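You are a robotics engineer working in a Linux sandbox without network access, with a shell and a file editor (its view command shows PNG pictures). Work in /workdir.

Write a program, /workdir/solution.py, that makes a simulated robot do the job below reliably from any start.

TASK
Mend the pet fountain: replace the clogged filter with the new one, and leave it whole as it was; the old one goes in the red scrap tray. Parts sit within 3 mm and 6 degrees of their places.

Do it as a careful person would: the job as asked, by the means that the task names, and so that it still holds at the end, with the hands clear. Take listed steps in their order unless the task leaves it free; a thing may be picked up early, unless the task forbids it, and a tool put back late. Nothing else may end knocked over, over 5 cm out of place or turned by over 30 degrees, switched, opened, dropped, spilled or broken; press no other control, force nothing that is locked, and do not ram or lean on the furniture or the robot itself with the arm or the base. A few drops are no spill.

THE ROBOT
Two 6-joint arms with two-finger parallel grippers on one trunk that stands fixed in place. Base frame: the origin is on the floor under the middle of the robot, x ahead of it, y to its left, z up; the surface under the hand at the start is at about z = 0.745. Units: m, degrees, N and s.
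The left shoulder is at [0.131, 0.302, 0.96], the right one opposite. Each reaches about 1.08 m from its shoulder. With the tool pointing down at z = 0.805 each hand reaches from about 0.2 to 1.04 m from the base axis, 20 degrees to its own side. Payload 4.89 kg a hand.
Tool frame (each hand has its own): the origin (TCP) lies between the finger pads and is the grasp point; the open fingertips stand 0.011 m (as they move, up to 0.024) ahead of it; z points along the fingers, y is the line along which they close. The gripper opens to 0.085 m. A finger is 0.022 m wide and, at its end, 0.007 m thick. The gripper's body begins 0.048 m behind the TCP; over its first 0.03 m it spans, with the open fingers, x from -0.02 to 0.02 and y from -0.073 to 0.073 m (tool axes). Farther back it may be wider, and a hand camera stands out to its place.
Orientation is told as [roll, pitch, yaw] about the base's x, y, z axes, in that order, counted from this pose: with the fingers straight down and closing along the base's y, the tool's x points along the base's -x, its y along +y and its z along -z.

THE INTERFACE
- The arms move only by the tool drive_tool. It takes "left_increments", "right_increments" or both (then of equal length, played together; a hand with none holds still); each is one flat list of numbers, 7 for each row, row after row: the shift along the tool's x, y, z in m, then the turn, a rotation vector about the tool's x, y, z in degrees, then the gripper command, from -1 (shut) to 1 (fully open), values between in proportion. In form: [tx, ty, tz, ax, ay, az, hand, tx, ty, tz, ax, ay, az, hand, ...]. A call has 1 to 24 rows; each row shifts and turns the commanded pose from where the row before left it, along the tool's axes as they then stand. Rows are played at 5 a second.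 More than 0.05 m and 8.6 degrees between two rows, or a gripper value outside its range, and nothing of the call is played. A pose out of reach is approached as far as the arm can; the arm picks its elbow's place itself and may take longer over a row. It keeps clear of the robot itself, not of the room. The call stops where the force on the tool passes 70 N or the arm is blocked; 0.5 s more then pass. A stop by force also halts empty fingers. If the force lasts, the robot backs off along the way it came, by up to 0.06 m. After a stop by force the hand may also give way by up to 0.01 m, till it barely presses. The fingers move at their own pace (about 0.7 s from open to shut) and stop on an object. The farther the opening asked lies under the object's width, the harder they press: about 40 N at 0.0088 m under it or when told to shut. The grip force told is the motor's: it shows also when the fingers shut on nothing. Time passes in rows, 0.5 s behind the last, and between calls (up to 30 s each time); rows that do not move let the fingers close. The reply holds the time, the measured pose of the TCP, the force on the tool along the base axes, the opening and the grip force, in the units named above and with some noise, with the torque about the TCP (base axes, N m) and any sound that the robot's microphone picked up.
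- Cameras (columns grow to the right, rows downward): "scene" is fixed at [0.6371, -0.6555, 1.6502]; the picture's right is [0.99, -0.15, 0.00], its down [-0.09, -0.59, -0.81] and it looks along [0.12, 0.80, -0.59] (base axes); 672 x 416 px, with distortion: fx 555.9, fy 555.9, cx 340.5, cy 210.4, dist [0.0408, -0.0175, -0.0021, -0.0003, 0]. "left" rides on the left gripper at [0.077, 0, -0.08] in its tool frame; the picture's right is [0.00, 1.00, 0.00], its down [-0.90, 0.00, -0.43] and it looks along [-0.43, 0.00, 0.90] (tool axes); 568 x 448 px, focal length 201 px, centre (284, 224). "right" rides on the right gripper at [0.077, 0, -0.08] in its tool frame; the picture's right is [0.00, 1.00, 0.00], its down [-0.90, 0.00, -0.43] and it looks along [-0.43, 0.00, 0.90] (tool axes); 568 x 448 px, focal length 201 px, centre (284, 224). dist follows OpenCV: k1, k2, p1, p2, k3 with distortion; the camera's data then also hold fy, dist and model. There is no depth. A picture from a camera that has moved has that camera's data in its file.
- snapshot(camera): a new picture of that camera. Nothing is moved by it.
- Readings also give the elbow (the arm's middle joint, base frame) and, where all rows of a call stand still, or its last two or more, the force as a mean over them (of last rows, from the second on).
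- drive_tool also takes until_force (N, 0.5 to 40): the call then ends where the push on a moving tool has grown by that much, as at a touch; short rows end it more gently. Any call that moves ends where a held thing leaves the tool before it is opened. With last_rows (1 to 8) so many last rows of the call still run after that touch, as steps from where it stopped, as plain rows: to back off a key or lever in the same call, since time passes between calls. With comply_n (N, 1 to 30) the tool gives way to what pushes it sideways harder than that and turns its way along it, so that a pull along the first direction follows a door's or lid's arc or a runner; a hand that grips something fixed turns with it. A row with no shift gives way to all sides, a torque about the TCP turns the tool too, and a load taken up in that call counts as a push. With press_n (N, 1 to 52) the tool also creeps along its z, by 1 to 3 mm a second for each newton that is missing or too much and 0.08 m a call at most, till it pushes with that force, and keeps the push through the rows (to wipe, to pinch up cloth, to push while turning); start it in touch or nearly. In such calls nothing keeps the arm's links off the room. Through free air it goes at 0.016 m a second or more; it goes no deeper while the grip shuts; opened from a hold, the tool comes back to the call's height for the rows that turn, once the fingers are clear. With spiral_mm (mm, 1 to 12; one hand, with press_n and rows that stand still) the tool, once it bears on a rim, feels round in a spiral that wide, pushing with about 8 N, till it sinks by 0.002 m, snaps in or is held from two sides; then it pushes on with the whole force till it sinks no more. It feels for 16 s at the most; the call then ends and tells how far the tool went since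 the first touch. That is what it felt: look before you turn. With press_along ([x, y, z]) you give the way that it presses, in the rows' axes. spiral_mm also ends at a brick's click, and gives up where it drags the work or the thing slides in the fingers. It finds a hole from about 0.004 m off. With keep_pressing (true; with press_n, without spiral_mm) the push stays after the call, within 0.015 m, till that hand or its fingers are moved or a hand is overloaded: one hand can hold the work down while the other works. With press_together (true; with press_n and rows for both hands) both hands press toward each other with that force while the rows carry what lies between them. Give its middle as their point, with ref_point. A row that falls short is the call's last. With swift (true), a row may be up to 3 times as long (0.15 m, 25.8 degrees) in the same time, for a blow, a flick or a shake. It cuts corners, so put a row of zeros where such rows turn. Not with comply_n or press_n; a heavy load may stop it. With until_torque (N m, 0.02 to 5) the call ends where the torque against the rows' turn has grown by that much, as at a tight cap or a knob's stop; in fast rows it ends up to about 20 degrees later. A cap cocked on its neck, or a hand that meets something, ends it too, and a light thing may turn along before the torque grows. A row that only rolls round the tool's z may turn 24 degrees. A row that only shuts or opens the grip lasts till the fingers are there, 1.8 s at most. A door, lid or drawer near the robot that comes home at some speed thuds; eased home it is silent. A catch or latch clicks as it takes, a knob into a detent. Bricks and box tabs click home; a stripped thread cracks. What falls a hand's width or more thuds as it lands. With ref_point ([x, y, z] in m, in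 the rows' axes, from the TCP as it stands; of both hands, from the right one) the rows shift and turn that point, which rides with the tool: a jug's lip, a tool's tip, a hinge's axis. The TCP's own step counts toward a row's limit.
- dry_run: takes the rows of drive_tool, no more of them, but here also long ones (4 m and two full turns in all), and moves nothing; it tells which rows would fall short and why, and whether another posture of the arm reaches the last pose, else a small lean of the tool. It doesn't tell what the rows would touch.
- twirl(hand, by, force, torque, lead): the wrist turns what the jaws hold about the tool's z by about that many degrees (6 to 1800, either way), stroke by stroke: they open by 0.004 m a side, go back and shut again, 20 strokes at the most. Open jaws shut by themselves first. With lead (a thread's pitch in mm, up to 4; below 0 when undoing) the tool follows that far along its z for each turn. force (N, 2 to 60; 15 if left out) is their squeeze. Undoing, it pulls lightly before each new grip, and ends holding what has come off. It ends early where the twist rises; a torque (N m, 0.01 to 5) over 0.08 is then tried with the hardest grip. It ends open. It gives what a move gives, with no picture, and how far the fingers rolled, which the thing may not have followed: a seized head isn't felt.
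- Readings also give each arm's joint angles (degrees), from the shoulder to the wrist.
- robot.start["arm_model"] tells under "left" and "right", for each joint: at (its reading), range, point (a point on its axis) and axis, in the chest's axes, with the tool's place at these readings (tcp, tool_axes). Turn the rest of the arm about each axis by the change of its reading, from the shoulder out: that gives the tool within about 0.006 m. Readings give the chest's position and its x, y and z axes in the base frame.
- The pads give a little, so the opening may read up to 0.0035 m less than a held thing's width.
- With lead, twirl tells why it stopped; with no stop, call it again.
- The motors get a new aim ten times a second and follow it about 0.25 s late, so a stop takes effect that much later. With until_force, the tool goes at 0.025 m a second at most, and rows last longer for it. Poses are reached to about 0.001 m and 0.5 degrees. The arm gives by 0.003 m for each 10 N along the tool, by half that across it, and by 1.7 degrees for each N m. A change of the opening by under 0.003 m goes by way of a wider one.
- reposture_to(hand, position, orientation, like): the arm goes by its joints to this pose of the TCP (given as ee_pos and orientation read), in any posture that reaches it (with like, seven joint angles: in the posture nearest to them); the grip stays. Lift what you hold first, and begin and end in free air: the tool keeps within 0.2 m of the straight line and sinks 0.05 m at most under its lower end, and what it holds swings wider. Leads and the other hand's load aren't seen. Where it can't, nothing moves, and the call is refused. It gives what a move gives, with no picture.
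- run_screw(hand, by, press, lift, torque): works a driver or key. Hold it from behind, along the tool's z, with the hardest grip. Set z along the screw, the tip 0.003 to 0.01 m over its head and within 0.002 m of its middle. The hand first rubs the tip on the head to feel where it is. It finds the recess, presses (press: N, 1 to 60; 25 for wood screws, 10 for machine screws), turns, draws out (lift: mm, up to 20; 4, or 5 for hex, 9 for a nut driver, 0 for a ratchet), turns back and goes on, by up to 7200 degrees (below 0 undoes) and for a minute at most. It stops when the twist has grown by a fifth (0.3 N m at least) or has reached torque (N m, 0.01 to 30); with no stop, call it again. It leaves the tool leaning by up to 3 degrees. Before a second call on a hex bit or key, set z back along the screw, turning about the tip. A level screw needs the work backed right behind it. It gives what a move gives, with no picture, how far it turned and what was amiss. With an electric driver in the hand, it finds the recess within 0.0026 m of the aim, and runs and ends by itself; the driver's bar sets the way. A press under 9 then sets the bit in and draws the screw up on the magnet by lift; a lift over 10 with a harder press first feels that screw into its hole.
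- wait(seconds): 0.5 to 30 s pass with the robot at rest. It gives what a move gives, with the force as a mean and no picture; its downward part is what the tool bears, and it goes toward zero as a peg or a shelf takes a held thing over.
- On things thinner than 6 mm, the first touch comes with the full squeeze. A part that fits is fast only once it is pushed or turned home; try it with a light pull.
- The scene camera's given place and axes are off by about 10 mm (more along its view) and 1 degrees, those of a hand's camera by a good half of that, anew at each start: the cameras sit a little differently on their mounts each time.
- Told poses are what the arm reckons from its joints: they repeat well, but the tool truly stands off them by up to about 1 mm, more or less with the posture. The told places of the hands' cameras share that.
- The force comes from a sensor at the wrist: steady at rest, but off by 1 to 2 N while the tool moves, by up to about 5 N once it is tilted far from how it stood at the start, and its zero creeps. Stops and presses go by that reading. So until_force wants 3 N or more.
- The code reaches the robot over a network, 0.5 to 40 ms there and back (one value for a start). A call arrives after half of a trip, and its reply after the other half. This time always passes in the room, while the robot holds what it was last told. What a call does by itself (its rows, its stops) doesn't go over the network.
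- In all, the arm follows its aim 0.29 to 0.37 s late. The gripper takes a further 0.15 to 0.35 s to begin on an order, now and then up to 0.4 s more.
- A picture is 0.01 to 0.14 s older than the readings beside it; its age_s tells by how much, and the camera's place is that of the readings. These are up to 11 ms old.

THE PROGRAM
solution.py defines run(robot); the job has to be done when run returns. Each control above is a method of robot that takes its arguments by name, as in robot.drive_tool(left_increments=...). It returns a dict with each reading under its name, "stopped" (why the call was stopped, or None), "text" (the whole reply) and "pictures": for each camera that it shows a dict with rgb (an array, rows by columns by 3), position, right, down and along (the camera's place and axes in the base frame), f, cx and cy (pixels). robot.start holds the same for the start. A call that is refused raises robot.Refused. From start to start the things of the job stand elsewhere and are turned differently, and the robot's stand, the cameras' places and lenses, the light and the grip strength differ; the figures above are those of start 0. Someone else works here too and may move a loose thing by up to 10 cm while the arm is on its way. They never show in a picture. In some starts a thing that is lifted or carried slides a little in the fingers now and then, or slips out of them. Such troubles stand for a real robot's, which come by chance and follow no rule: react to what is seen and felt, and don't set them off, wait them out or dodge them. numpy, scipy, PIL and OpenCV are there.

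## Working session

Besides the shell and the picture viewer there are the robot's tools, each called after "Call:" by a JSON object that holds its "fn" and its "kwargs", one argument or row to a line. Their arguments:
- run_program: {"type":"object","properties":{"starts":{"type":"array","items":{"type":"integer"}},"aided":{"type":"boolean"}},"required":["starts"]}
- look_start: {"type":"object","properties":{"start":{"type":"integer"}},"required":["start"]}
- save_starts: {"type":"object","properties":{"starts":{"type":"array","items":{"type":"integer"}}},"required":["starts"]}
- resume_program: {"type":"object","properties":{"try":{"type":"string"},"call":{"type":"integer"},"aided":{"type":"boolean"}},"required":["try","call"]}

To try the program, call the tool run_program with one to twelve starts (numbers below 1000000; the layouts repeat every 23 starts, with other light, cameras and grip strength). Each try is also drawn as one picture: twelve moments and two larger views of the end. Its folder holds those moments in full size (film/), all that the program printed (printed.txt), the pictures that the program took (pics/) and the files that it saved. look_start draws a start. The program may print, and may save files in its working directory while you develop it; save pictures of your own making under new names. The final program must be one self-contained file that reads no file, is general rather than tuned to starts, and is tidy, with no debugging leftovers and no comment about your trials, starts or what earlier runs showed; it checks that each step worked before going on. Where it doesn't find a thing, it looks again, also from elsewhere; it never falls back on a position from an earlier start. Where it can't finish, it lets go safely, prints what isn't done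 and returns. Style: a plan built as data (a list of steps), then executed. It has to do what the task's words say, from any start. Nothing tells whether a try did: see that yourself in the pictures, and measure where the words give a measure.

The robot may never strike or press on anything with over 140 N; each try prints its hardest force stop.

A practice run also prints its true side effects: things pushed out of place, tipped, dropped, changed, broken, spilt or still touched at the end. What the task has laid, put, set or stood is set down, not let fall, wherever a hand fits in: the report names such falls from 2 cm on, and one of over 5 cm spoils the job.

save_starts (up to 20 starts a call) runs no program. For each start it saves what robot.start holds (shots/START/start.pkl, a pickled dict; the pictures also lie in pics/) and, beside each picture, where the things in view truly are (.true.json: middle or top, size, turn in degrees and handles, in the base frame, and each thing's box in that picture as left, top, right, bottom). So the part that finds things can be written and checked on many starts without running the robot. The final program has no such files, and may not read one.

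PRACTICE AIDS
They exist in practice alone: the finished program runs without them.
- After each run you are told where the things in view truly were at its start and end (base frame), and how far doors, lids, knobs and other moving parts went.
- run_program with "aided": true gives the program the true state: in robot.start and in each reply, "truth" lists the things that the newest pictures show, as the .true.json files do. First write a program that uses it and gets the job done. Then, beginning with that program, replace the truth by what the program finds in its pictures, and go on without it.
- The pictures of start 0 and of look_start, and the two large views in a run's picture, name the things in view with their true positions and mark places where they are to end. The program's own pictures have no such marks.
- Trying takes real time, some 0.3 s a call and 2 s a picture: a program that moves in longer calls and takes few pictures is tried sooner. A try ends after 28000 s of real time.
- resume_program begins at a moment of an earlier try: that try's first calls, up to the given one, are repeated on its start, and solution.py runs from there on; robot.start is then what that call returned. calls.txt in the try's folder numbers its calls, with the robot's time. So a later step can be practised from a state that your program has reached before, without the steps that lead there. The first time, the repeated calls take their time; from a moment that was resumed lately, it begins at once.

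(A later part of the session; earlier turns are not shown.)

```bash
cd /workdir && cat src/c_parts.py src/d_scene.py
```

```text
# ---------------------------------------------------------------- finding round parts

SPOKES = heading(np.arange(0, 360, 5.0))


def outline(view, foot, profile):
    """For each spoke, the point of a turned body that is seen farthest out."""
    radius, height = np.array(profile).T
    drop = view.eye[2] - foot[2]
    reach = (radius * drop + (SPOKES @ (foot - view.eye))[:, None] * height) / (drop - height)
    widest = reach.argmax(1)
    return foot + SPOKES * radius[widest, None] + UP * height[widest, None]


def trace(view, foot, circle, margin):
    """Search along each spoke for a circle. Returns its points, their misfits and weights."""
    profile, finder = circle
    points, step = outline(view, foot, profile), view.grain(foot + profile[-1][1] * UP) / 3
    half = int(np.ceil(margin / step))
    offsets = np.arange(-half - 12, half + 13) * step
    strips = points[:, None] + SPOKES[:, None] * offsets[:, None]
    curve, trust = finder(view.sample(view.rgb, strips))
    free = view.sees(strips)
    before, after = np.roll(curve, 1, 1), np.roll(curve, -1, 1)
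    peaks = (curve > before) & (curve >= after) & (np.abs(offsets) <= half * step) & free
    worth = peaks * trust * (1 - 0.5 * (offsets / (half * step)) ** 2)
    best = np.arange(len(SPOKES)), worth.argmax(1)
    bend = np.minimum(before[best] - 2 * curve[best] + after[best], -1e-9)
    misfit = offsets[best[1]] + step * np.clip((before[best] - after[best]) / (2 * bend), -1, 1)
    seen = free[:, half + 9:half + 16].all(1)
    return points[seen], SPOKES[seen], misfit[seen], (peaks * trust)[best][seen]


def fit_circles(views, part, guess, doubt, margin):
    """Fit a part's place to its circles in some views; doubt is that of the guess's height."""
    foot, quality = np.array(guess, float), 0.0
    pairs = [(view, circle) for view in views for circle in part.circles]
    for width in (margin, margin / 2, 0.002, 0.0015):
        rows, misfits, trusts, grains = [], [], [], []
        for index, (view, circle) in enumerate(pairs):
            grain = view.grain(foot + part.height * UP)
            points, spokes, misfit, trust = trace(view, foot, circle, max(width, 2 * grain))
            if len(points) < 16:
                return Sighting(foot, 0.0)
            sight = points - view.eye
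            row = np.zeros((len(points), 3 + len(pairs)))
            row[:, :2] = spokes[:, :2]
            row[:, 2] = (spokes * sight).sum(1) / -sight[:, 2]
            row[:, 3 + index] = 1
            rows.append(row)
            misfits.append(misfit)
            trusts.append(trust)
            grains.append(np.full(len(points), grain))
        owner = np.concatenate([np.full(len(row), i // len(part.circles)) for i, row in enumerate(rows)])
        row, misfit, trust, grain = map(np.concatenate, (rows, misfits, trusts, grains))
        stiffness = np.diag(1 / np.array([0.01, 0.01, doubt] + [0.0002] * len(pairs)) ** 2)
        drawn = np.zeros(row.shape[1])
        drawn[2] = guess[2] - foot[2]
        change = np.zeros(row.shape[1])
        for scale in np.geomspace(width, 0.0002, 6):
            weight = trust / (1 + ((misfit - row @ change) / np.maximum(scale, 0.5 * grain)) ** 2) ** 2
            weight = weight / grain ** 2
            change = np.linalg.solve(row.T * weight @ row + stiffness,
                                     row.T * weight @ misfit + stiffness @ drawn)
        foot = foot + change[:3]
        if foot[2] + part.height > min(view.eye[2] for view in views) - 0.04:
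            return Sighting(foot, 0.0)
        good = (np.abs(misfit - row @ change) < np.maximum(0.0006, 0.8 * grain)) * ramp(trust, 0.1, 0.5)
        quality = min(good[owner == i].mean() for i in range(len(views)))
    return Sighting(foot, float(quality))


def face(view, foot, part):
    """Colours from the part's top, between its hole and its rim."""
    radii = np.linspace(0.55, 0.8, 4) * part.radius
    points = foot + part.height * UP * (0.7 if part is DOME else 1) + SPOKES[:, None] * radii[:, None]
    return view.sample(view.rgb, points)[view.sees(points)]


def looks_like(view, foot, part):
    if part is BOWL:
        return True
    colours = face(view, foot, part)
    if len(colours) < 60:
        return False
    if part is SPOUT or part is DOME:
        return (yellowness if part is SPOUT else blueness)(colours).mean() > 0.65
    light = colours.mean(1)
    mottled = np.median(np.abs(np.diff(light))) / (light.mean() + 10)
    cool = np.median(coolness(colours))
    if part is OLD_FILTER:
        return mottled > 0.09 and cool < -0.07
    return mottled < 0.09 and (0.04 < cool < 0.2 if part is CAGE else abs(cool) < 0.13)


def dark_dots(view):
    """The pixels of all small round dark spots."""
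    light = cv2.GaussianBlur(np.log(view.rgb.mean(2) + 20), (0, 0), 1.3)
    xx, yy, xy = (cv2.Sobel(light, -1, a, b) for a, b in ((2, 0), (0, 2), (1, 1)))
    mean, split = (xx + yy) / 2, np.hypot((xx - yy) / 2, xy)
    round_ = mean - split
    peaks = (round_ == cv2.dilate(round_, np.ones((5, 5)))) & (round_ > 0.012) & (split < 0.6 * mean)
    y, x = np.nonzero(peaks & (view.free > 0))
    shifts = [(a - b) / (2 * np.minimum(a - 2 * mean[y, x] + b, -1e-9))
              for a, b in ((mean[y, x - 1], mean[y, x + 1]), (mean[y - 1, x], mean[y + 1, x]))]
    return np.stack([x, y], 1) + np.clip(np.stack(shifts, 1), -1, 1)


def disc_holes(pose):
    """The holes of a disc with this place, turn, and tilt as a rotation vector."""
    ring = HOLE_RING * heading(pose[3] + np.arange(HOLE_COUNT) * 360 / HOLE_COUNT) + HOLE_HEIGHT * UP
    return pose[:3] + Rotation.from_rotvec([pose[4], pose[5], 0]).apply(ring)


def match_holes(view, dots, pose, slack):
    """Which holes have a dot within the slack, those dots, and how many holes are in sight."""
    holes = disc_holes(pose)
    gaps = np.linalg.norm(view.pixel(holes)[:, None] - dots, axis=2)
    seen = view.sees(holes[None])[0]
    found = seen & (gaps.min(1) * view.grain(pose[:3]) < slack)
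    return found, dots[gaps.argmin(1)[found]], int(seen.sum())


def fit_disc(view, guess, span, doubt):
    """Find the disc by its ring of holes, within span of the guess."""
    dots, starts, step = dark_dots(view), [], 0.002
    if len(dots) < 8:
        return Sighting(guess, 0.0)
    for z in guess[2] + 0.005 * np.arange(-round(2 * doubt / 0.005), round(2 * doubt / 0.005) + 1):
        spots = view.onto(dots, z + HOLE_HEIGHT)
        spots = spots[apart(spots, guess) < span + HOLE_RING + 0.005]
        middles = square(at_height(guess, z), span, step)
        cells = ((spots[:, None] - HOLE_RING * heading(np.arange(0, 360, 1.0)) - middles[0, 0]) / step)
        cells = cells[..., :2].round().astype(int).reshape(-1, 2)
        inside = ((cells >= 0) & (cells < len(middles))).all(1)
        phases = np.tile(np.exp(1j * np.radians(HOLE_COUNT * np.arange(0, 360, 1.0))), len(spots))
        votes = np.zeros(middles.shape[:2], complex)
        np.add.at(votes, (cells[inside, 1], cells[inside, 0]), phases[inside])
        votes = cv2.blur(votes.real, (2, 2)) + 1j * cv2.blur(votes.imag, (2, 2))
        top = np.unravel_index(np.abs(votes).argmax(), votes.shape)
        turn = np.degrees(np.angle(votes[top])) / HOLE_COUNT
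        starts.append((abs(votes[top]), np.r_[middles[top] - FLAT * step / 2, turn, 0, 0]))
    best = Sighting(guess, 0.0)
    for _, pose in sorted(starts, key=lambda start: -start[0])[:3]:
        for slack in (0.005, 0.004, 0.003, 0.002):
            found, pixels, _ = match_holes(view, dots, pose, slack)
            if found.sum() < 7:
                break
            pose = least_squares(
                lambda p: np.r_[(view.pixel(disc_holes(p)[found]) - pixels).ravel(), 3 * p[4:]],
                pose, loss="soft_l1", f_scale=0.4, x_scale=[1e-3, 1e-3, 1e-3, 1, 0.01, 0.01]).x
        else:
            found, _, in_sight = match_holes(view, dots, pose, 0.0012)
            quality = found.sum() / max(in_sight, 10)
            if quality > best.quality:
                best = Sighting(pose[:3], quality, float(np.degrees(np.hypot(*pose[4:]))))
    return best


def likely_places(view, part, guess, span, count):
    """The places within span of the guess where the picture is most like the part."""
    step = 0.001 if span < 0.05 else 0.002
    level = {DOME: 0.3, CAGE: 0.8}.get(part, 1.0) * part.height
    points = square(guess + level * UP, span + part.radius + 0.012, step)
    rgb, seen = view.sample(view.rgb, points, cv2.INTER_LINEAR), view.sees(points).astype(np.float32)
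    around = np.linalg.norm(square(np.zeros(3), part.radius + 0.012, step), axis=-1)

    def mean(image, low, high):
        band = ((around >= low) & (around <= high)).astype(np.float32)
        weight = cv2.filter2D(seen, -1, band / band.sum())
        return cv2.filter2D(image * seen, -1, band / band.sum()) / np.maximum(weight, 0.05), weight

    def contrast(image, inner, outer):
        (first, weight), (second, _) = mean(image, *inner), mean(image, *outer)
        return (first - second) * ramp(weight, 0.2, 0.5)

    edge = part.radius
    body, beyond = (0.45 * edge, edge - 0.001), (edge + 0.002, edge + 0.008)
    if part is SPOUT or part is DOME:
        score = contrast((yellowness if part is SPOUT else blueness)(rgb), body, beyond)
    elif part is NEW_FILTER:
        tint = np.clip(coolness(rgb), -0.03, 0.2)
        rim = (edge - 0.002, edge + 0.001)
        score = np.minimum(contrast(tint, rim, (0.014, 0.018)), contrast(tint, rim, beyond))
    elif part is BOWL:
        rim = (0.082, 0.0855)
        score = contrast(-darkness(rgb), rim, (0.077, 0.081)) + contrast(-darkness(rgb), rim, (0.087, 0.091))
    elif part is OLD_FILTER:
        dark = darkness(rgb)
        mottle = cv2.GaussianBlur(np.abs(dark - cv2.GaussianBlur(dark, (0, 0), 0.004 / step)), (0, 0), 0.002 / step)
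        brown = cv2.blur(ramp((rgb[..., 1] - rgb[..., 2]) / (rgb[..., 1] + 20), 0.03, 0.12), (3, 3))
        score = contrast(ramp(mottle, 0.03, 0.12) * brown, body, beyond)
    else:
        score = contrast(slateness(rgb), body, beyond)
    score[apart(points, guess) > span] = -1
    places = []
    for _ in range(count):
        top = np.unravel_index(score.argmax(), score.shape)
        if score[top] > 0:
            places.append(points[top] - level * UP)
            score[apart(points, points[top]) < 0.012] = -1
    return places


def sight(view, part, guess, span, doubt, taken=()):
    """The part within span of the guess and off the places that others have taken, or None."""
    if part is DISC:
        sightings = [fit_disc(view, guess, span, doubt)]
    else:
        sightings = [fit_circles([view], part, place, doubt, 0.005)
                     for place in likely_places(view, part, guess, span, 2 if span < 0.05 else 6)]
        sightings = [s for s in sightings if s.quality > 0 and looks_like(view, s.place, part)]
    sightings = [s for s in sightings if s.quality > ENOUGH.get(part, 0.6)
                 and all(apart(s.place, place) > 0.015 for place in taken)]
    return max(sightings, key=lambda s: s.quality, default=None)


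ENOUGH = {BOWL: 0.45, OLD_FILTER: 0.45, SPOUT: 0.45}


# ---------------------------------------------------------------- finding the flat things

@dataclass
class Frame:
    """The place and turn of a thing that stands level."""
    place: np.ndarray
    yaw: float

    def axes(self):
        return np.stack([heading(self.yaw), heading(self.yaw + 90), UP], 1)

    def at(self, local):
        return self.place + np.asarray(local) @ self.axes().T

    def local(self, points):
        return (points - self.place) @ self.axes()


def rectangle(half_x, half_y, z):
    return np.array([(-half_x, -half_y, z), (half_x, -half_y, z), (half_x, half_y, z), (-half_x, half_y, z)])


# The faces of each thing in its own frame, which lies on the table.
BOARD = [rectangle(0.33, 0.16, 0.01)]
TRAY = [rectangle(0.055, 0.045, 0.032), rectangle(0.055, 0.045, 0.011)]
LEAFLET = [np.array([(-0.21, -0.094, 0.0), (0.21, -0.094, 0.0), (0.21, 0.092, 0.265), (-0.21, 0.092, 0.265)]),
           rectangle(0.21, 0.096, 0.002)]


def edge_pairs(faces, margin):
    """Points just inside and just outside the edges of some rectangles."""
    pairs = []
    for corners in faces:
        for start, end in zip(corners, np.roll(corners, -1, 0)):
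            out = (start + end) / 2 - corners.mean(0)
            out *= margin / np.linalg.norm(out)
            pairs += [(point - out, point + out) for point in np.linspace(start, end, 14)[1:-1]]
    return np.array(pairs)


def fit_frame(views, kind, faces, places, yaws, coarse):
    """The frame in which the faces' edges best part the pixels of a kind from the others."""
    def scorer(margin, blur):
        images = [cv2.GaussianBlur(kind(view.rgb), (0, 0), blur) for view in views]
        pairs = edge_pairs(faces, margin)

        def score(places, yaw):
            points = places[:, None] + Frame(np.zeros(3), yaw).at(pairs.reshape(-1, 3))
            total = 0
            for view, image in zip(views, images):
                value, seen = view.sample(image, points, cv2.INTER_LINEAR), view.sees(points)
                total += ((value[:, ::2] - value[:, 1::2]) * (seen[:, ::2] & seen[:, 1::2])).mean(1)
            return total / len(views)
        return score

    rough = scorer(coarse, 2)
    scores = np.array([rough(places, yaw) for yaw in yaws])
    turn, spot = np.unravel_index(scores.argmax(), scores.shape)
    pose, steps = np.r_[places[spot, :2], yaws[turn]], np.diag([coarse / 2, coarse / 2, 2])
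    for score in (rough, scorer(0.004, 1)):
        result = minimize(lambda p: -score(np.array([[p[0], p[1], TABLE_Z]]), p[2])[0], pose,
                          method="Nelder-Mead", options={"initial_simplex": np.vstack([pose, pose + steps])})
        pose = result.x
    return Frame(np.array([pose[0], pose[1], TABLE_Z]), float(pose[2])), -float(result.fun)


def not_wood(rgb):
    return 1 - woodness(rgb)


def find_board(views):
    places = square(np.array([0.8, 0.2, TABLE_Z]), 0.45, 0.025).reshape(-1, 3)
    board, score = fit_frame(views, not_wood, BOARD, places, np.arange(-45, 135, 5), 0.02)
    return board if score > 0.25 else None


def find_leaflet(views, board):
    places = square(board.at([0, 0.45, 0]), 0.35, 0.02).reshape(-1, 3)
    places = places[board.local(places)[:, 1] > 0.2]
    leaflet, score = fit_frame(views, not_wood, LEAFLET, places, board.yaw + np.arange(-40, 41, 5), 0.018)
    return leaflet if score > 0.15 else None


def find_tray(views, board):
    points = square(board.at([0, 0, 0.03]), 0.5, 0.005)
    red = sum(view.sample(redness(view.rgb), points) * view.sees(points) for view in views)
    red = cv2.blur(red, (15, 15)) * (np.abs(board.local(points)[..., 1]) < 0.3)
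    places = square(at_height(points[np.unravel_index(red.argmax(), red.shape)], TABLE_Z), 0.03, 0.006)
    tray, score = fit_frame(views, redness, TRAY, places.reshape(-1, 3), board.yaw + np.arange(-90, 90, 10), 0.008)
    return tray if score > 0.15 else None


def find_fountain(view, board):
    """Roughly where the fountain stands, by its yellow spout."""
    points = square(at_height(board.place, BOARD_Z + SPOUT.seat + SPOUT.height), 0.35, 0.002)
    yellow = cv2.GaussianBlur(view.sample(yellowness(view.rgb), points) * view.sees(points), (0, 0), 5)
    blue = cv2.blur(view.sample(blueness(view.rgb), points), (41, 41))
    score = yellow * (blue > 0.03) * (np.abs(board.local(points)[..., 1]) < 0.16)
    top = np.unravel_index(score.argmax(), score.shape)
    return at_height(points[top], BOARD_Z) if score[top] > 0.12 else None


def table_depth(views, board):
    """How far the table reaches behind the board's middle."""
    along, back = np.meshgrid(np.arange(-0.15, 0.3, 0.01), np.arange(0.3, 0.9, 0.004))
    points = board.at(np.stack([along, back, 0 * back], -1))
    seen = sum(view.sees(points) for view in views).sum(1)
    wood = sum(view.sample(woodness(view.rgb), points) * view.sees(points) for view in views).sum(1)
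    return float(back[np.cumsum(wood - 0.5 * seen).argmax(), 0])


def grey_balance(view, board):
    """The factors that make the board grey."""
    points = board.at(square(np.array([-0.2, 0.0, 0.01]), 0.1, 0.004))
    colour = np.median(view.sample(view.rgb, points)[view.sees(points)], 0)
    return colour.mean() / colour


# ---------------------------------------------------------------- calibrating the camera

def spout_mouth(view, guess):
    """The pixel of the dark mouth in the yellow spout, or None."""
    points = square(guess, 0.045, 0.001)
    yellow = cv2.GaussianBlur(view.sample(yellowness(view.rgb), points) * view.sees(points), (0, 0), 9)
    if yellow.max() < 0.2:
        return None
    points = square(points[np.unravel_index(yellow.argmax(), yellow.shape)], 0.012, 0.00025)
    red = view.sample(view.rgb, points)[..., 0].copy()
    pit = cv2.GaussianBlur(red, (0, 0), 20) - cv2.GaussianBlur(red, (0, 0), 10)
    return view.pixel(points[np.unravel_index(pit.argmax(), pit.shape)])


def fit_mount(views, bowl):
    """The camera's true mount and the disc's place, from pictures of the whole fountain, or None."""
    mouth = bowl + (SPOUT.seat + SPOUT_MOUTH) * UP
    mouths = [(view, spout_mouth(view, mouth)) for view in views]
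    mouths = [(view, pixel) for view, pixel in mouths if pixel is not None]
    if len(mouths) < 5:
        return None

    def misfit(unknowns, holes):
        errors = [unknowns[:3] * 40, unknowns[3:6] * 20]
        for view in views:
            view.remount(unknowns[:6])
        errors += [0.3 * (view.pixel(unknowns[6:9]) - pixel) for view, pixel in mouths]
        errors += [(view.pixel(disc_holes(unknowns[9:])[found]) - pixels).ravel() for view, found, pixels in holes]
        return np.concatenate(errors)

    unknowns = least_squares(misfit, np.r_[np.zeros(6), mouth], args=([],), loss="soft_l1", f_scale=0.2).x
    misfit(unknowns, [])
    disc = unknowns[6:9] - (SPOUT.seat + SPOUT_MOUTH - DISC.seat) * UP
    dots = [dark_dots(view) for view in views]
    turn = max(np.arange(0, 360 / HOLE_COUNT), key=lambda turn: sum(
        match_holes(view, spots, np.r_[disc, turn, 0, 0], 0.002)[0].sum() for view, spots in zip(views, dots)))
    unknowns = np.r_[unknowns, disc, turn, 0, 0]
    for slack in (0.004, 0.002):
        holes = [(view, *match_holes(view, spots, unknowns[9:], slack)[:2]) for view, spots in zip(views, dots)]
        unknowns = least_squares(misfit, unknowns, args=(holes,), loss="cauchy", f_scale=0.4, x_scale="jac").x
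        errors = np.abs(misfit(unknowns, holes))
    if sum(found.sum() >= 8 for _, found, _ in holes) < 4 or np.median(errors) > 0.4:
        return None
    return unknowns[:6], unknowns[9:12]
```

```bash
cd /workdir && cat src/e_arm.py src/f_room.py
```

```text
# ---------------------------------------------------------------- the arms

def arm_shape(side, tcp, axes):
    """Balls that cover an arm with its hand camera, as centres and radii, and the reach to spare."""
    sign = 1 if side == "left" else -1
    shoulder, wrist = np.array([0.06, 0.42 * sign, 0.96]), tcp - 0.242 * axes[:, 2]
    pan = bearing(wrist - shoulder) + sign * np.degrees(np.arcsin(0.134 / max(apart(wrist, shoulder), 0.2)))
    ahead, outer = heading(pan), heading(pan + 90 * sign)
    link = sign * np.cross(axes[:, 2], outer)
    link /= np.linalg.norm(link)
    knuckle = wrist - 0.1 * link
    forearm_end = knuckle + 0.127 * outer
    out, up = (forearm_end - shoulder) @ ahead, forearm_end[2] - shoulder[2]
    span = np.hypot(out, up)
    rise = np.arctan2(up, out) + np.arccos(min((0.425 ** 2 + span ** 2 - 0.392 ** 2) / (0.85 * span), 1))
    elbow = shoulder + 0.425 * (np.cos(rise) * ahead + np.sin(rise) * UP) - 0.007 * outer
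    camera = tcp + axes @ CAMERA
    limbs = [(elbow - 0.145 * outer, elbow, 0.06), (elbow, forearm_end, 0.045),
             (forearm_end + 0.03 * outer, knuckle, 0.043), (knuckle - 0.045 * link, wrist, 0.043),
             (tcp - 0.28 * axes[:, 2], tcp - 0.11 * axes[:, 2], 0.043),
             (camera - 0.01 * axes[:, 2], camera - 0.03 * axes[:, 2], 0.028)]
    centres = np.vstack([np.linspace(start, end, 12) for start, end, _ in limbs])
    twisted = axes[:, 0] @ link > np.cos(np.radians(8))
    return centres, np.repeat([radius for *_, radius in limbs], 12), -1.0 if twisted else 0.817 - span


class Arm:
    """Straight moves of one hand, each checked against the robot's reply."""

    def __init__(self, robot, side):
        self.robot, self.side, self.reply = robot, side, robot.start
        self.place, self.axes = self.measured()
        self.opening = WIDEST
        self.holding = False

    def reading(self, name):
        return np.array(self.reply[f"{self.side}_{name}"])

    def measured(self):
        return self.reading("ee_pos"), posture(*self.reading("orientation"))

    def play(self, steps, **guards):
        """Play these shifts and turns; returns whether a touch that was asked for ended them."""
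        grip = self.opening / WIDEST * 2 - 1
        rows = [float(value) for step in steps for value in (*step, grip)]
        self.reply = self.robot.drive_tool(**{f"{self.side}_increments": rows}, **guards)
        stop, (place, axes) = self.reply["stopped"] or "", self.measured()
        lag = Rotation.from_matrix(axes @ self.axes.T).as_rotvec()
        far_off = np.linalg.norm(place - self.place) > 0.004 or np.linalg.norm(lag) > 0.025
        short = "out of reach" in self.reply["text"]
        unloaded = np.linalg.norm(self.reading("force")) < 4.5
        if stop or short or (far_off and unloaded):
            self.place, self.axes = place, axes
        elif unloaded:
            self.place = self.place + 0.3 * (place - self.place)
            self.axes = Rotation.from_rotvec(0.3 * lag).as_matrix() @ self.axes
        if self.holding and ("left the tool" in stop or self.reading("finger_force") < 3):
            self.holding = False
            raise Setback("it slipped out of the fingers")
        if stop and not guards:
            raise Trouble(f"the {self.side} arm was stopped: {stop}")
        if short and far_off:
            raise Trouble(f"the {self.side} arm can't reach that far")
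        return bool(stop)

    def go(self, place, axes=None, step=0.04, turn=7.5, **guards):
        """Move straight to a pose; returns whether a touch ended the move."""
        axes = self.axes if axes is None else axes
        while True:
            shift = place - self.place
            spin = Rotation.from_matrix(self.axes.T @ axes).as_rotvec(degrees=True)
            if np.linalg.norm(shift) < 0.0002 and np.linalg.norm(spin) < 0.1:
                return False
            count = int(max(np.linalg.norm(shift) / step, np.linalg.norm(spin) / turn)) + 1
            steps = []
            for _ in range(min(count, 24)):
                steps.append(np.r_[self.axes.T @ shift, spin] / count)
                self.place = self.place + shift / count
                self.axes = self.axes @ Rotation.from_rotvec(spin / count, degrees=True).as_matrix()
            touched = self.play(steps, **guards)
            if touched or count <= 24:
                return touched

    def open_to(self, opening):
        self.opening, self.holding = min(opening, WIDEST), False
        self.play([np.zeros(6)])
        return float(self.reading("width"))

# ---------------------------------------------------------------- grips, and room for them

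TILT = 30       # lets the post pass the palm, and puts the camera straight over a held part


def part_grip(part, foot, azimuth, tilt=TILT):
    """The left tool's pose for holding a part that stands there."""
    tip, sin, cos = fingertip(part.waist - 0.002), np.sin(np.radians(tilt)), np.cos(np.radians(tilt))
    back, up = tip * sin - 0.011 * cos + 0.002, part.bite + tip * cos + 0.011 * abs(sin)
    return foot - back * heading(azimuth) + up * UP, leaning(azimuth, tilt)


def leaflet_grip(leaflet, back=0.0):
    """The right tool's pose for holding the leaflet's near edge, or so far short of that."""
    low, far, _, high = leaflet.at(LEAFLET[0])
    along, rising = (far - low) / np.linalg.norm(far - low), (high - low) / np.linalg.norm(high - low)
    sin, cos = np.sin(np.radians(33)), np.cos(np.radians(33))
    x, z = -sin * along - cos * rising, cos * along - sin * rising
    return low + 0.12 * rising + 0.026 * along - (0.024 + back) * z, np.stack([x, np.cross(z, x), z], 1)


def usual_azimuth(place):
    return bearing(place - [0.06, 0.42, 0]) + 35


def outside(*gaps):
    return np.linalg.norm(np.maximum(gaps, 0), axis=0)


def gripper_skin(opening):
    return np.vstack([np.linspace(block[:, None], block, 4)[:2].reshape(-1, 3) for block in gripper_blocks(opening)])


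class Table:
    """What is known of the things on the table."""

    def __init__(self, board, depth, leaflet, bowl, tray):
        self.board, self.depth, self.leaflet, self.bowl, self.tray = board, depth, leaflet, bowl, tray
        self.loose = {}         # the parts that are off the post, with their places

    def seat(self, part):
        return self.bowl + part.seat * UP

    def ground(self, place):
        on_board = (np.abs(self.board.local(place)[:2]) < BOARD[0][2, :2]).all()
        return at_height(place, BOARD_Z if on_board else TABLE_Z)

    def in_tray(self, place):
        return (np.abs(self.tray.local(place)) < [0.035, 0.025, 0.02]).all()

    def note(self, part, seen):
        """Record where a part is seen, with its height put right if it is near a known one."""
        if apart(seen, self.bowl) < 0.004 and abs(seen[2] - self.seat(part)[2]) < 0.005:
            self.loose.pop(part, None)
            return at_height(seen, self.seat(part)[2])
        ground = self.ground(seen)
        levels = [level for level in (ground, ground + CAGE.height * UP) if abs(level[2] - seen[2]) < 0.004]
        self.loose[part] = levels[0] if levels else seen
        return self.loose[part]

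    def gaps(self, points, part=None, over_post=False):
        """How far each point is from everything but the ground and this part."""
        x, y, z = self.leaflet.local(points).T
        side, face = np.abs(x) - 0.21, 0.575 * z - 0.818 * (y + 0.094)
        gaps = [outside(side, np.max([face, z - 0.265, y - 0.096, outside(z - 0.265, y - 0.096)], 0))]
        x, y, z = self.board.local(points).T
        gaps.append(outside(-0.2 - x, self.depth - y))
        radius, z = apart(points, self.bowl), points[:, 2] - BOARD_Z
        gaps.append(outside(np.abs(radius - 0.083) - 0.004, z - BOWL.height))
        if not over_post:
            gaps.append(outside(radius - 0.018, z - POST_HEIGHT - 0.01))
            gaps.append(outside(radius - DOME.radius, z - DOME.seat - DOME.height))
        gaps += [outside(apart(points, place) - other.radius, points[:, 2] - place[2] - other.height)
                 for other, place in self.loose.items() if other is not part]
        if part is not OLD_FILTER:
            gaps.append(outside(*(np.abs(self.tray.local(points)) - TRAY[0][2]).T))
        return np.min(gaps, 0)

    def room(self, side, tcp, axes, skin, part=None):
        """The least gap that an arm leaves, with more weight for its gripper; below zero if out of reach."""
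        centres, radii, spare = arm_shape(side, tcp, axes)
        over_post = part is not None and apart(tcp, self.bowl) < 0.02
        gaps = self.gaps(np.vstack([centres, tcp + skin @ axes.T]), part, over_post)
        arm = np.minimum(gaps[:len(radii)], centres[:, 2] - BOARD_Z) - radii
        return min(arm.min(), 2.5 * gaps[len(radii):].min(initial=1), 4 * spare)

    def room_on_way(self, start, end):
        shares = np.linspace(0, 1, 8)
        turns = Slerp([0, 1], Rotation.from_matrix([start[1], end[1]]))(shares).as_matrix()
        skin = gripper_skin(WIDEST)
        return min(self.room("left", tcp, axes, skin) for tcp, axes in zip(np.linspace(start[0], end[0], 8), turns))

    def best_lean(self, part, feet, tilts=(TILT,)):
        """The most room that the left arm can have with the part at all these places, and its lean."""
        skin, usual = gripper_skin(part.waist + 0.022), usual_azimuth(feet[0])
        options = []
        for tilt in tilts:
            for azimuth in usual + np.r_[-24:15:3, 15:150:10]:
                room = min(self.room("left", *part_grip(part, foot, azimuth, tilt), skin, part) for foot in feet)
                oddness = abs(azimuth - usual) + 4 * abs(tilt - TILT)
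                options.append((min(room, 0.03) - oddness * 3e-5, room, azimuth, tilt))
        return max(options)[1:]

    def free_spot(self, part):
        """A level place for a part, on the board's near half or on the table behind that."""
        local = square(np.array([-0.17, 0.1, 0]), 0.26, 0.01).reshape(-1, 3)
        along, back, margin = local[:, 0], local[:, 1], part.radius + 0.01
        on_board = (along > margin - 0.33) & (np.abs(back) < 0.16 - margin)
        behind = (along > margin - 0.27) & (back > 0.16 + margin)
        spots = self.board.at(local[(on_board | behind) & (along < -0.03)])
        spots = spots[apart(spots, self.bowl) > BOWL.radius]
        gaps = self.gaps(spots, part) - part.radius
        if part is not DISC and DISC not in self.loose:
            gaps = np.minimum(gaps, apart(spots, self.free_spot(DISC)) - DISC.radius - part.radius)
        worth = np.minimum(gaps, 0.05) - 0.03 * apart(spots, self.bowl) + 0.1 * np.minimum(self.board.local(spots)[:, 1], 0)
        for index in np.argsort(-worth)[:60:3]:
            spot = self.ground(spots[index])
            if gaps[index] > 0.004 and self.best_lean(part, [spot])[0] > 0.02:
                return spot
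        raise Trouble(f"there is no room to set the {part.name} down")

    def way_to_tray(self):
        """The places of the clogged filter from over the post to the tray's floor."""
        along = self.tray.axes()[:, 0]
        goal = self.tray.place - 0.02 * along * np.sign(along @ (self.tray.place - self.bowl))
        return [at_height(self.bowl + 0.42 * (goal - self.bowl), CARRY_Z),
                at_height(goal, TRAY_FLOOR_Z + 0.04), at_height(goal, TRAY_FLOOR_Z)]

    def scrap_lean(self):
        return self.best_lean(OLD_FILTER, [self.seat(OLD_FILTER)] + self.way_to_tray(), range(TILT, 46, 3))

    def leaflet_siding(self):
        """Where the leaflet leaves the left arm its way to the tray, within the right arm's reach."""
        def worth(leaflet):
            trial = Table(self.board, self.depth, leaflet, self.bowl, self.tray)
            return min(trial.scrap_lean()[0], trial.room("right", *leaflet_grip(leaflet), np.empty((0, 3))), 0.03)

        places = [self.board.at([along, self.depth - 0.135, 0]) for along in (0.05, 0.1, 0.125, 0.15, 0.17)]
        return max((Frame(place, self.board.yaw) for place in places), key=worth)
```

```bash
cd /workdir && cat src/g_job.py; cat harness.py
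```

```text
# ---------------------------------------------------------------- the job

HIGH_Z, CLEAR_Z = 1.2, 0.915
RIGHT_REST = np.array([0.45, -0.3, 1.05])
# Places of the hand, and its azimuth, for a first look at the table.
LOOKOUTS = [((0.55, 0.12), 45), ((0.5, 0.35), 50), ((0.55, -0.05), 30)]
# Azimuth from the usual one, tilt, distance, and where the fountain is in the picture.
CALIBRATION_SHOTS = [(0, 30, 0.4, 0, 0.3), (0, 50, 0.27, 0, 0), (0, 30, 0.2, 0, 0), (0, 10, 0.24, 0, 0),
                     (40, 25, 0.22, 0.1, 0), (70, 0, 0.24, 0.4, 0.1), (145, -20, 0.24, 0.3, 0),
                     (145, -8, 0.25, 0.1, -0.1)]
# Places over the board, in its frame, from which to look for a part.
STATIONS = [(-0.28, -0.03), (-0.08, 0.0), (-0.22, 0.22), (-0.42, -0.08), (0.08, 0.0), (-0.15, -0.12)]


def hanging(part):
    """How far below a part something may hang: the cage tends to cling to the disc."""
    return CAGE.height if part is DISC else 0.0


class Mender:
    def __init__(self, robot):
        self.robot = robot
        self.left, self.right = Arm(robot, "left"), Arm(robot, "right")
        self.mount, self.balance = np.zeros(6), 1.0
        self.table = self.leaflet_home = None
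        self.part = None                # the part that the left hand took last,
        self.hold = np.zeros(3)         # its foot in the tool's frame,
        self.tilt = TILT                # and the hand's tilt that keeps it level

    # ------------------------------------------------------------ looking

    def snapshot(self):
        picture = self.robot.snapshot(camera="left")["pictures"]["left"]
        return View(picture, self.left.measured(), self.left.reading("width"), self.mount, self.balance)

    def look(self):
        """A view without the leaflet, which shows drawings of the parts, and without a held part."""
        view = self.snapshot()
        if self.left.holding:
            self.feel_hold(view)
            rim = self.held_foot() + SPOKES[::6] * (self.part.radius + 0.001)
            view.hide(np.vstack([rim, rim + self.part.height * UP]))
        view.hide(self.table.leaflet.at(np.vstack(LEAFLET)))
        return view

    def held_foot(self):
        tcp, axes = self.left.measured()
        return tcp + axes @ self.hold

    def feel_hold(self, view):
        seen = sight(view, self.part, self.held_foot(), 0.015, 0.002)
        if seen:
            tcp, axes = self.left.measured()
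            self.hold = axes.T @ (seen.place - tcp)

    def spot_bowl(self, view):
        """Follow the bowl; returns whether it was seen."""
        seen = sight(view, BOWL, self.table.bowl, 0.01, 0.0005) or sight(view, BOWL, self.table.bowl, 0.13, 0.0005)
        if seen:
            self.table.bowl = at_height(seen.place, self.table.bowl[2])
        return bool(seen)

    def overlook(self, which):
        """A view of the board and the leaflet from above."""
        along, back, turn = [(-0.2, 0.1, 20), (-0.33, 0.3, 5)][which]
        board = self.table.board
        self.travel(at_height(board.at([along, back, 0]), HIGH_Z), leaning(board.yaw + turn, 32))
        return self.snapshot()

    def spot_leaflet(self):
        for which in (1, 0):
            leaflet = find_leaflet([self.overlook(which)], self.table.board)
            if leaflet:
                self.table.leaflet = leaflet
                return leaflet
        raise Setback("the leaflet isn't to be seen")

    def search(self, part):
        """Look for a part from one station after another."""
        table = self.table
        for along, back in STATIONS:
            middle = table.board.at([along, back, 0.01])
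            pose = part_grip(part, middle + 0.22 * UP, usual_azimuth(middle))
            if table.room("left", *pose, gripper_skin(WIDEST)) < 0.015:
                continue
            self.travel(*pose)
            view = self.look()
            self.spot_bowl(view)
            guesses = [(middle, 0.25), (middle + hanging(part) * UP, 0.25),
                       (table.seat(DISC), 0.09), (table.seat(part), 0.02)]
            found = [seen for guess, span in guesses if (seen := sight(view, part, guess, span, 0.006))]
            if found:
                return max(found, key=lambda seen: seen.quality).place
        raise Trouble(f"the {part.name} isn't to be found")

    def locate(self, part, tilt=TILT):
        """Hover over a part till it is seen at rest; returns its place."""
        table = self.table
        for _ in range(8):
            guess = table.loose.get(part, table.seat(part))
            self.travel(*part_grip(part, guess + 0.11 * UP, table.best_lean(part, [guess], [tilt])[1], tilt))
            view = self.look()
            if part not in table.loose:
                self.spot_bowl(view)
            expected = table.loose.get(part, table.seat(part))
            seen = sight(view, part, expected, 0.02, 0.004) or sight(view, part, expected, 0.13, 0.004)
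            place = table.note(part, seen.place if seen else self.search(part))
            if seen and apart(place, guess) < 0.004:
                return place
        raise Setback(f"the {part.name} doesn't come to rest")

    # ------------------------------------------------------------ moving

    def travel(self, place, axes):
        """Take the empty left hand to a pose, over all that is on the way."""
        arm = self.left
        if apart(arm.place, place) > 0.015 or np.abs(arm.axes - axes).max() > 0.1:
            ways = [((at_height(arm.place, max(arm.place[2], z)), arm.axes),
                     (at_height(place, max(place[2], z)), axes)) for z in (CLEAR_Z, 1.05, HIGH_Z)]
            for pose in max(ways, key=lambda way: min(self.table.room_on_way(*way), 0.02)):
                arm.go(*pose)
        arm.go(place, axes)

    def carry(self, foot, azimuth=None, step=0.03, **guards):
        """Move the held part, level, to a place; returns whether a touch ended the move."""
        axes = self.left.axes if azimuth is None else leaning(azimuth, self.tilt)
        return self.left.go(foot - axes @ self.hold, axes, step, **guards)

    def lift(self):
        self.carry(at_height(self.left.place + self.left.axes @ self.hold, CARRY_Z + hanging(self.part)), step=0.015)

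    def pick(self, part, tilt=TILT):
        """Grip a part wherever it is and lift it over the post's height."""
        table, arm = self.table, self.left
        if not arm.holding:
            arm.opening = min(part.waist + 0.022, WIDEST)
            foot = self.locate(part, tilt)
            room, azimuth, _ = table.best_lean(part, [foot], [tilt])
            if room <= 0:
                raise Trouble(f"the hand can't get at the {part.name}")
            for height, guards in ((0.045, {}), (0.0, {"step": 0.005, "until_force": 6})):
                if arm.go(*part_grip(part, foot + height * UP, azimuth, tilt), **guards):
                    arm.go(arm.place + 0.05 * UP)
                    raise Setback(f"the fingers met something by the {part.name}")
                seen = sight(self.look(), part, foot, 0.015, 0.003)
                if not seen or apart(seen.place, foot) > 0.004:
                    raise Setback(f"the {part.name} has moved")
                foot = table.note(part, seen.place)
            tcp, axes = arm.measured()
            width = arm.open_to(part.waist - 0.009)
            if abs(width - part.waist + 0.001) > 0.004 or arm.reading("finger_force") < 10:
                arm.open_to(part.waist + 0.022)
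                raise Setback(f"the fingers didn't shut on the {part.name}")
            self.part, self.hold, self.tilt = part, axes.T @ (foot - tcp) * [1, 0, 1], tilt
            arm.holding, table.loose[part] = True, foot
        self.lift()

    def lower(self, part):
        """Bring the held part down on a free spot; returns where it touched."""
        spot = self.table.free_spot(part)
        self.carry(at_height(spot, CARRY_Z + hanging(part)), self.table.best_lean(part, [spot], [self.tilt])[1])
        self.look()
        self.carry(spot + (hanging(part) + 0.012) * UP, step=0.02)
        if not self.carry(spot - 0.012 * UP, step=0.004, until_force=3):
            raise Setback(f"the {part.name} met no ground")
        return self.held_foot()

    def let_go(self, part):
        """Open and rise; returns where the part is seen to stand."""
        foot = self.table.note(part, self.held_foot())
        self.left.open_to(part.waist + 0.02)
        self.left.go(self.left.place + 0.08 * UP, step=0.02)
        seen = sight(self.look(), part, foot, 0.02, 0.004)
        if not seen:
            self.table.loose[part] = foot
            raise Setback(f"the {part.name} doesn't stand where it was put")
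        self.table.note(part, seen.place)
        return seen.place

    def slide_on(self, part):
        """Slide the held part down the post to its seat."""
        table, over = self.table, CARRY_Z + hanging(part)
        azimuth = table.best_lean(part, [table.seat(part)])[1]
        for side in (0, 40, -40):
            self.carry(at_height(table.bowl, over) - (part.radius + 0.05) * heading(azimuth + side), azimuth)
            if self.spot_bowl(self.look()):
                break
        else:
            raise Setback("the bowl isn't to be seen")
        self.carry(at_height(table.bowl, over), azimuth)
        for _ in range(5):
            view = self.look()
            if part is not DISC:
                self.spot_bowl(view)
            error = (table.bowl - self.held_foot()) * FLAT
            self.left.go(self.left.place + error)
            if np.linalg.norm(error) < 0.001:
                break
        drop = self.held_foot()[2] - table.seat(part)[2]
        self.left.go(self.left.place - (drop + 0.008) * UP, step=0.004, until_force=15 if part is SPOUT else 8)
        if self.held_foot()[2] > table.seat(part)[2] + 0.003:
            self.lift()
            raise Setback(f"the {part.name} didn't slide down the post")
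        place = self.let_go(part)
        if part in table.loose:
            raise Setback(f"the {part.name} isn't in its seat")
        return place

    def slide_leaflet(self, goal):
        """Take the leaflet by its near edge with the right hand and slide it along the table."""
        table, arm = self.table, self.right
        start = self.spot_leaflet()
        arm.opening = 0.05
        tcp, axes = leaflet_grip(start, 0.08)
        arm.go(tcp + 0.05 * UP, axes)
        try:
            arm.go(tcp, axes)
            if apart(start.place, self.spot_leaflet().place) > 0.01:
                raise Setback("the leaflet has moved")
            if arm.go(*leaflet_grip(start), step=0.005, until_force=6) or not 0.001 < arm.open_to(0) < 0.01:
                raise Setback("the fingers missed the leaflet's edge")
            arm.holding = True
            for share in (1 / 3, 2 / 3, 1):
                stage = Frame(start.place + share * (goal.place - start.place), start.yaw + share * (goal.yaw - start.yaw))
                if arm.go(*leaflet_grip(stage), step=0.005, turn=2, until_force=20):
                    raise Setback("the leaflet caught on something")
        finally:
            arm.open_to(0.05)
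            arm.go(arm.place - 0.08 * arm.axes[:, 2], step=0.02)
            arm.go(arm.place + 0.05 * UP)
            arm.go(RIGHT_REST, posture(0, 0, 0))
        now = self.spot_leaflet()
        if apart(now.place, goal.place) > 0.025 or abs(now.yaw - goal.yaw) > 8:
            raise Setback("the leaflet didn't follow the hand")

    # ------------------------------------------------------------ the steps

    def first_look(self):
        self.right.go(RIGHT_REST)
        self.left.go(at_height(self.left.place, HIGH_Z))
        for place, azimuth in LOOKOUTS:
            self.left.go(np.array([*place, HIGH_Z]), leaning(azimuth, 35))
            view = self.snapshot()
            board = find_board([view])
            leaflet = board and find_leaflet([view], board)
            if not leaflet:
                continue
            balance = grey_balance(view, board)
            view.rgb *= balance
            self.balance = self.balance * balance
            view.hide(leaflet.at(np.vstack(LEAFLET)))
            bowl, tray = find_fountain(view, board), find_tray([view], board)
            if bowl is not None and tray:
                return Table(board, table_depth([view], board), leaflet, bowl, tray)
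        raise Trouble("the fountain, its board, the tray and the leaflet aren't all to be found")

    def survey(self):
        self.table = table = self.first_look()
        views = []
        for turn, tilt, distance, right, up in CALIBRATION_SHOTS:
            axes = leaning(usual_azimuth(table.bowl) + turn, tilt)
            sight_line = axes @ (np.array([-0.43, right, 0.9]) + up * np.array([0.9, 0, 0.43]))
            tcp = table.bowl + 0.085 * UP - distance * sight_line - axes @ CAMERA
            if table.room("left", tcp, axes, gripper_skin(WIDEST)) > 0.02:
                self.travel(tcp, axes)
                views.append(self.look())
        calibration = fit_mount(views, table.bowl)
        if calibration is None:
            raise Setback("the camera couldn't be calibrated")
        self.mount, table.bowl = calibration[0], calibration[1] - DISC.seat * UP
        views = [self.overlook(which) for which in (0, 1)]
        table.board = find_board(views) or table.board
        table.leaflet = find_leaflet(views, table.board) or table.leaflet
        for view in views:
            view.hide(table.leaflet.at(np.vstack(LEAFLET)))
        table.tray = find_tray(views, table.board) or table.tray
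        table.depth = table_depth(views, table.board)

    def clear_way(self):
        if self.leaflet_home or self.table.scrap_lean()[0] < 0.02:
            self.leaflet_home = self.leaflet_home or self.table.leaflet
            self.slide_leaflet(self.table.leaflet_siding())

    def find(self, part):
        self.table.note(part, self.search(part))

    def take_off(self, part):
        self.pick(part)
        self.lower(part)
        self.let_go(part)

    def take_off_cage(self):
        table = self.table
        if CAGE not in table.loose:
            self.travel(*part_grip(CAGE, table.seat(CAGE) + 0.11 * UP, usual_azimuth(table.bowl)))
            view = self.look()
            self.spot_bowl(view)
            if sight(view, OLD_FILTER, table.seat(OLD_FILTER), 0.01, 0.002):
                table.loose[CAGE] = table.ground(table.loose[DISC])
                return
        self.take_off(CAGE)

    def scrap(self, part):
        table = self.table
        if not self.left.holding and table.in_tray(self.locate(part)):
            return
        self.pick(part, table.scrap_lean()[2])
        for stage in (0, 1, 1):
            room, azimuth, _ = table.best_lean(part, table.way_to_tray(), [self.tilt])
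            if room <= 0:
                raise Trouble("the arm can't get to the tray")
            self.carry(table.way_to_tray()[stage], azimuth)
            table.tray = find_tray([self.look()], table.board) or table.tray
        half_way, _, floor = table.way_to_tray()
        if not self.carry(floor - 0.01 * UP, step=0.004, until_force=3) or self.held_foot()[2] > floor[2] + 0.006:
            raise Setback(f"the {part.name} didn't reach the tray's floor")
        foot = table.note(part, self.held_foot())
        self.left.open_to(part.waist + 0.01)
        self.left.go(self.left.place - 0.05 * self.left.axes[:, 2] + 0.02 * UP, step=0.015)
        seen = sight(self.look(), part, foot, 0.03, 0.003)
        self.carry(half_way + 0.02 * UP)
        if not (seen and table.in_tray(seen.place)):
            raise Setback(f"the {part.name} isn't seen in the tray")

    def fit(self, part):
        if part in self.table.loose:
            self.pick(part)
            self.slide_on(part)

    def fit_cage(self):
        """The cage may stand under the disc; if it clings to that, both go on together."""
        table = self.table
        if self.left.holding:
            self.lower(self.part)
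            self.let_go(self.part)
        disc = self.locate(DISC)
        if disc[2] > table.ground(disc)[2] + 0.02:
            self.pick(DISC)
            table.loose[CAGE] = table.ground(table.loose[DISC])
            disc = self.lower(DISC)
            if disc[2] > table.ground(disc)[2] + 0.02:
                table.loose[CAGE] = table.ground(disc)
                self.lift()
                if self.slide_on(DISC)[2] < table.seat(DISC)[2] - 0.0022:
                    raise Setback("the cage isn't under the disc")
                del table.loose[CAGE]
                return
            self.let_go(DISC)
        self.fit(CAGE)

    def put_leaflet_back(self):
        if self.leaflet_home:
            self.slide_leaflet(self.leaflet_home)
            self.leaflet_home = None
        else:
            self.overlook(0)

    def withdraw(self):
        """Set down what is held, put the leaflet back if it has room, and clear the hands."""
        if self.left.holding:
            self.lift()
            self.lower(self.part)
            self.left.open_to(WIDEST)
        self.left.go(at_height(self.left.place, max(self.left.place[2], CLEAR_Z)))
        if self.table and all(self.table.ground(place)[2] == BOARD_Z for place in self.table.loose.values()):
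            self.put_leaflet_back()


PLAN = [
    ("survey the table and calibrate the camera", Mender.survey),
    ("slide the leaflet out of the arm's way", Mender.clear_way),
    ("find the new filter", Mender.find, NEW_FILTER),
    ("take off the spout", Mender.take_off, SPOUT),
    ("take off the dome", Mender.take_off, DOME),
    ("take off the disc", Mender.take_off, DISC),
    ("take off the cage", Mender.take_off_cage),
    ("lay the clogged filter in the scrap tray", Mender.scrap, OLD_FILTER),
    ("fit the new filter", Mender.fit, NEW_FILTER),
    ("fit the cage", Mender.fit_cage),
    ("fit the disc", Mender.fit, DISC),
    ("fit the dome", Mender.fit, DOME),
    ("push the spout home", Mender.fit, SPOUT),
    ("put the leaflet back", Mender.put_leaflet_back),
]
TRIES = 6


def carry_out(mender, words, action, *arguments):
    for _ in range(TRIES):
        try:
            return action(mender, *arguments)
        except Setback as setback:
            print(f"Again: {words}, as {setback}.")
    raise Trouble(f"{TRIES} tries have failed")


def run(robot):
    mender = Mender(robot)
    for number, step in enumerate(PLAN):
        try:
            carry_out(mender, *step)
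        except (Trouble, robot.Refused) as trouble:
            print(f"Stopped, as {trouble}. Not done: " + "; ".join(words for words, *_ in PLAN[number:]) + ".")
            try:
                mender.withdraw()
            except (Trouble, Setback, robot.Refused) as trouble:
                print(f"Couldn't tidy up, as {trouble}.")
            return
    print("The fountain is whole, with the new filter; the clogged one lies in the scrap tray.")


# ======== development harness
import pickle as _pk, sys as _sys, traceback as _tb
class _Spy:
    def __init__(s, robot):
        s._r=robot; s.start=robot.start; s.Refused=robot.Refused; s.log=[]; s.last=robot.start; s.n=0; s.truth={}
        s._keep('start',{},robot.start,'start')
    def _tag(s):
        f=_sys._getframe(2); out=[]
        while f and f.f_code.co_name not in('run','_real_run'):
            n=f.f_code.co_name
            if n not in('play','go','look','<listcomp>','<genexpr>'):
                p=f.f_locals.get('part'); out.append(n+('(%s)'%p.name.split()[0] if hasattr(p,'name') else ''))
            f=f.f_back
        return '/'.join(out[::-1])
    def _keep(s,what,k,r,tag):
        d={a:b for a,b in r.items() if a!='pictures'}
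        d['pictures']={c:{a:b for a,b in p.items() if a!='rgb'} for c,p in r.get('pictures',{}).items()}
        for t in r.get('truth',[]): s.truth[t['name']]=t
        e=dict(n=s.n,tag=tag,reply=d,what=what,args=k)
        if what=='snapshot':
            c=k['camera']; e['cam']=c
            if c!='scene': e.update(pose=(np.array(s.last[c+'_ee_pos']),posture(*s.last[c+'_orientation'])),width=s.last[c+'_width'])
        elif 'clock' in r and what!='start':
            s.last=r; a='right' if 'right_increments' in k else 'left'; e['side']=a
            extra=['!'+l[:170] for l in r['text'].split('\n') if not l.startswith(('left_','right_','chest','clock','hardest','left joints','right joints','truth','stopped'))]
            print('%3d %5.1f'%(s.n,r['clock']),a[0],tag,r[a+'_ee_pos'],'F',r[a+'_force'],'w',r[a+'_width'],r[a+'_finger_force'],{x:y for x,y in k.items() if 'incr' not in x} or '',(r['stopped'] or '')[:70],*extra)
        s.log.append(e); s.n+=1
    def __getattr__(s,name):
        def call(**k):
            tag=s._tag(); r=getattr(s._r,name)(**k); s._keep(name,k,r,tag); return r
        return call
def _watch(name):
    f=globals()[name]
    def g(*a,**k):
        r=f(*a,**k)
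        if name=='sight': print('      sight',a[1].name,np.round(a[2],3),a[3],'->',r and (r.place.round(4),round(r.quality,2),round(r.tilt,1)))
        else: print('     ',name,'->',r)
        return r
    globals()[name]=g
for _n in ('sight','find_board','find_leaflet','find_tray','find_fountain'):
    if _n in globals(): _watch(_n)
_real_run=run
def run(robot):
    np.set_printoptions(suppress=True,precision=4,linewidth=200)
    spy=_Spy(robot)
    try: _real_run(spy)
    except Exception: _tb.print_exc(file=_sys.stdout)
    finally:
        _pk.dump(spy.log,open('log.pkl','wb')); print('\n'*2+' '*1600)
```

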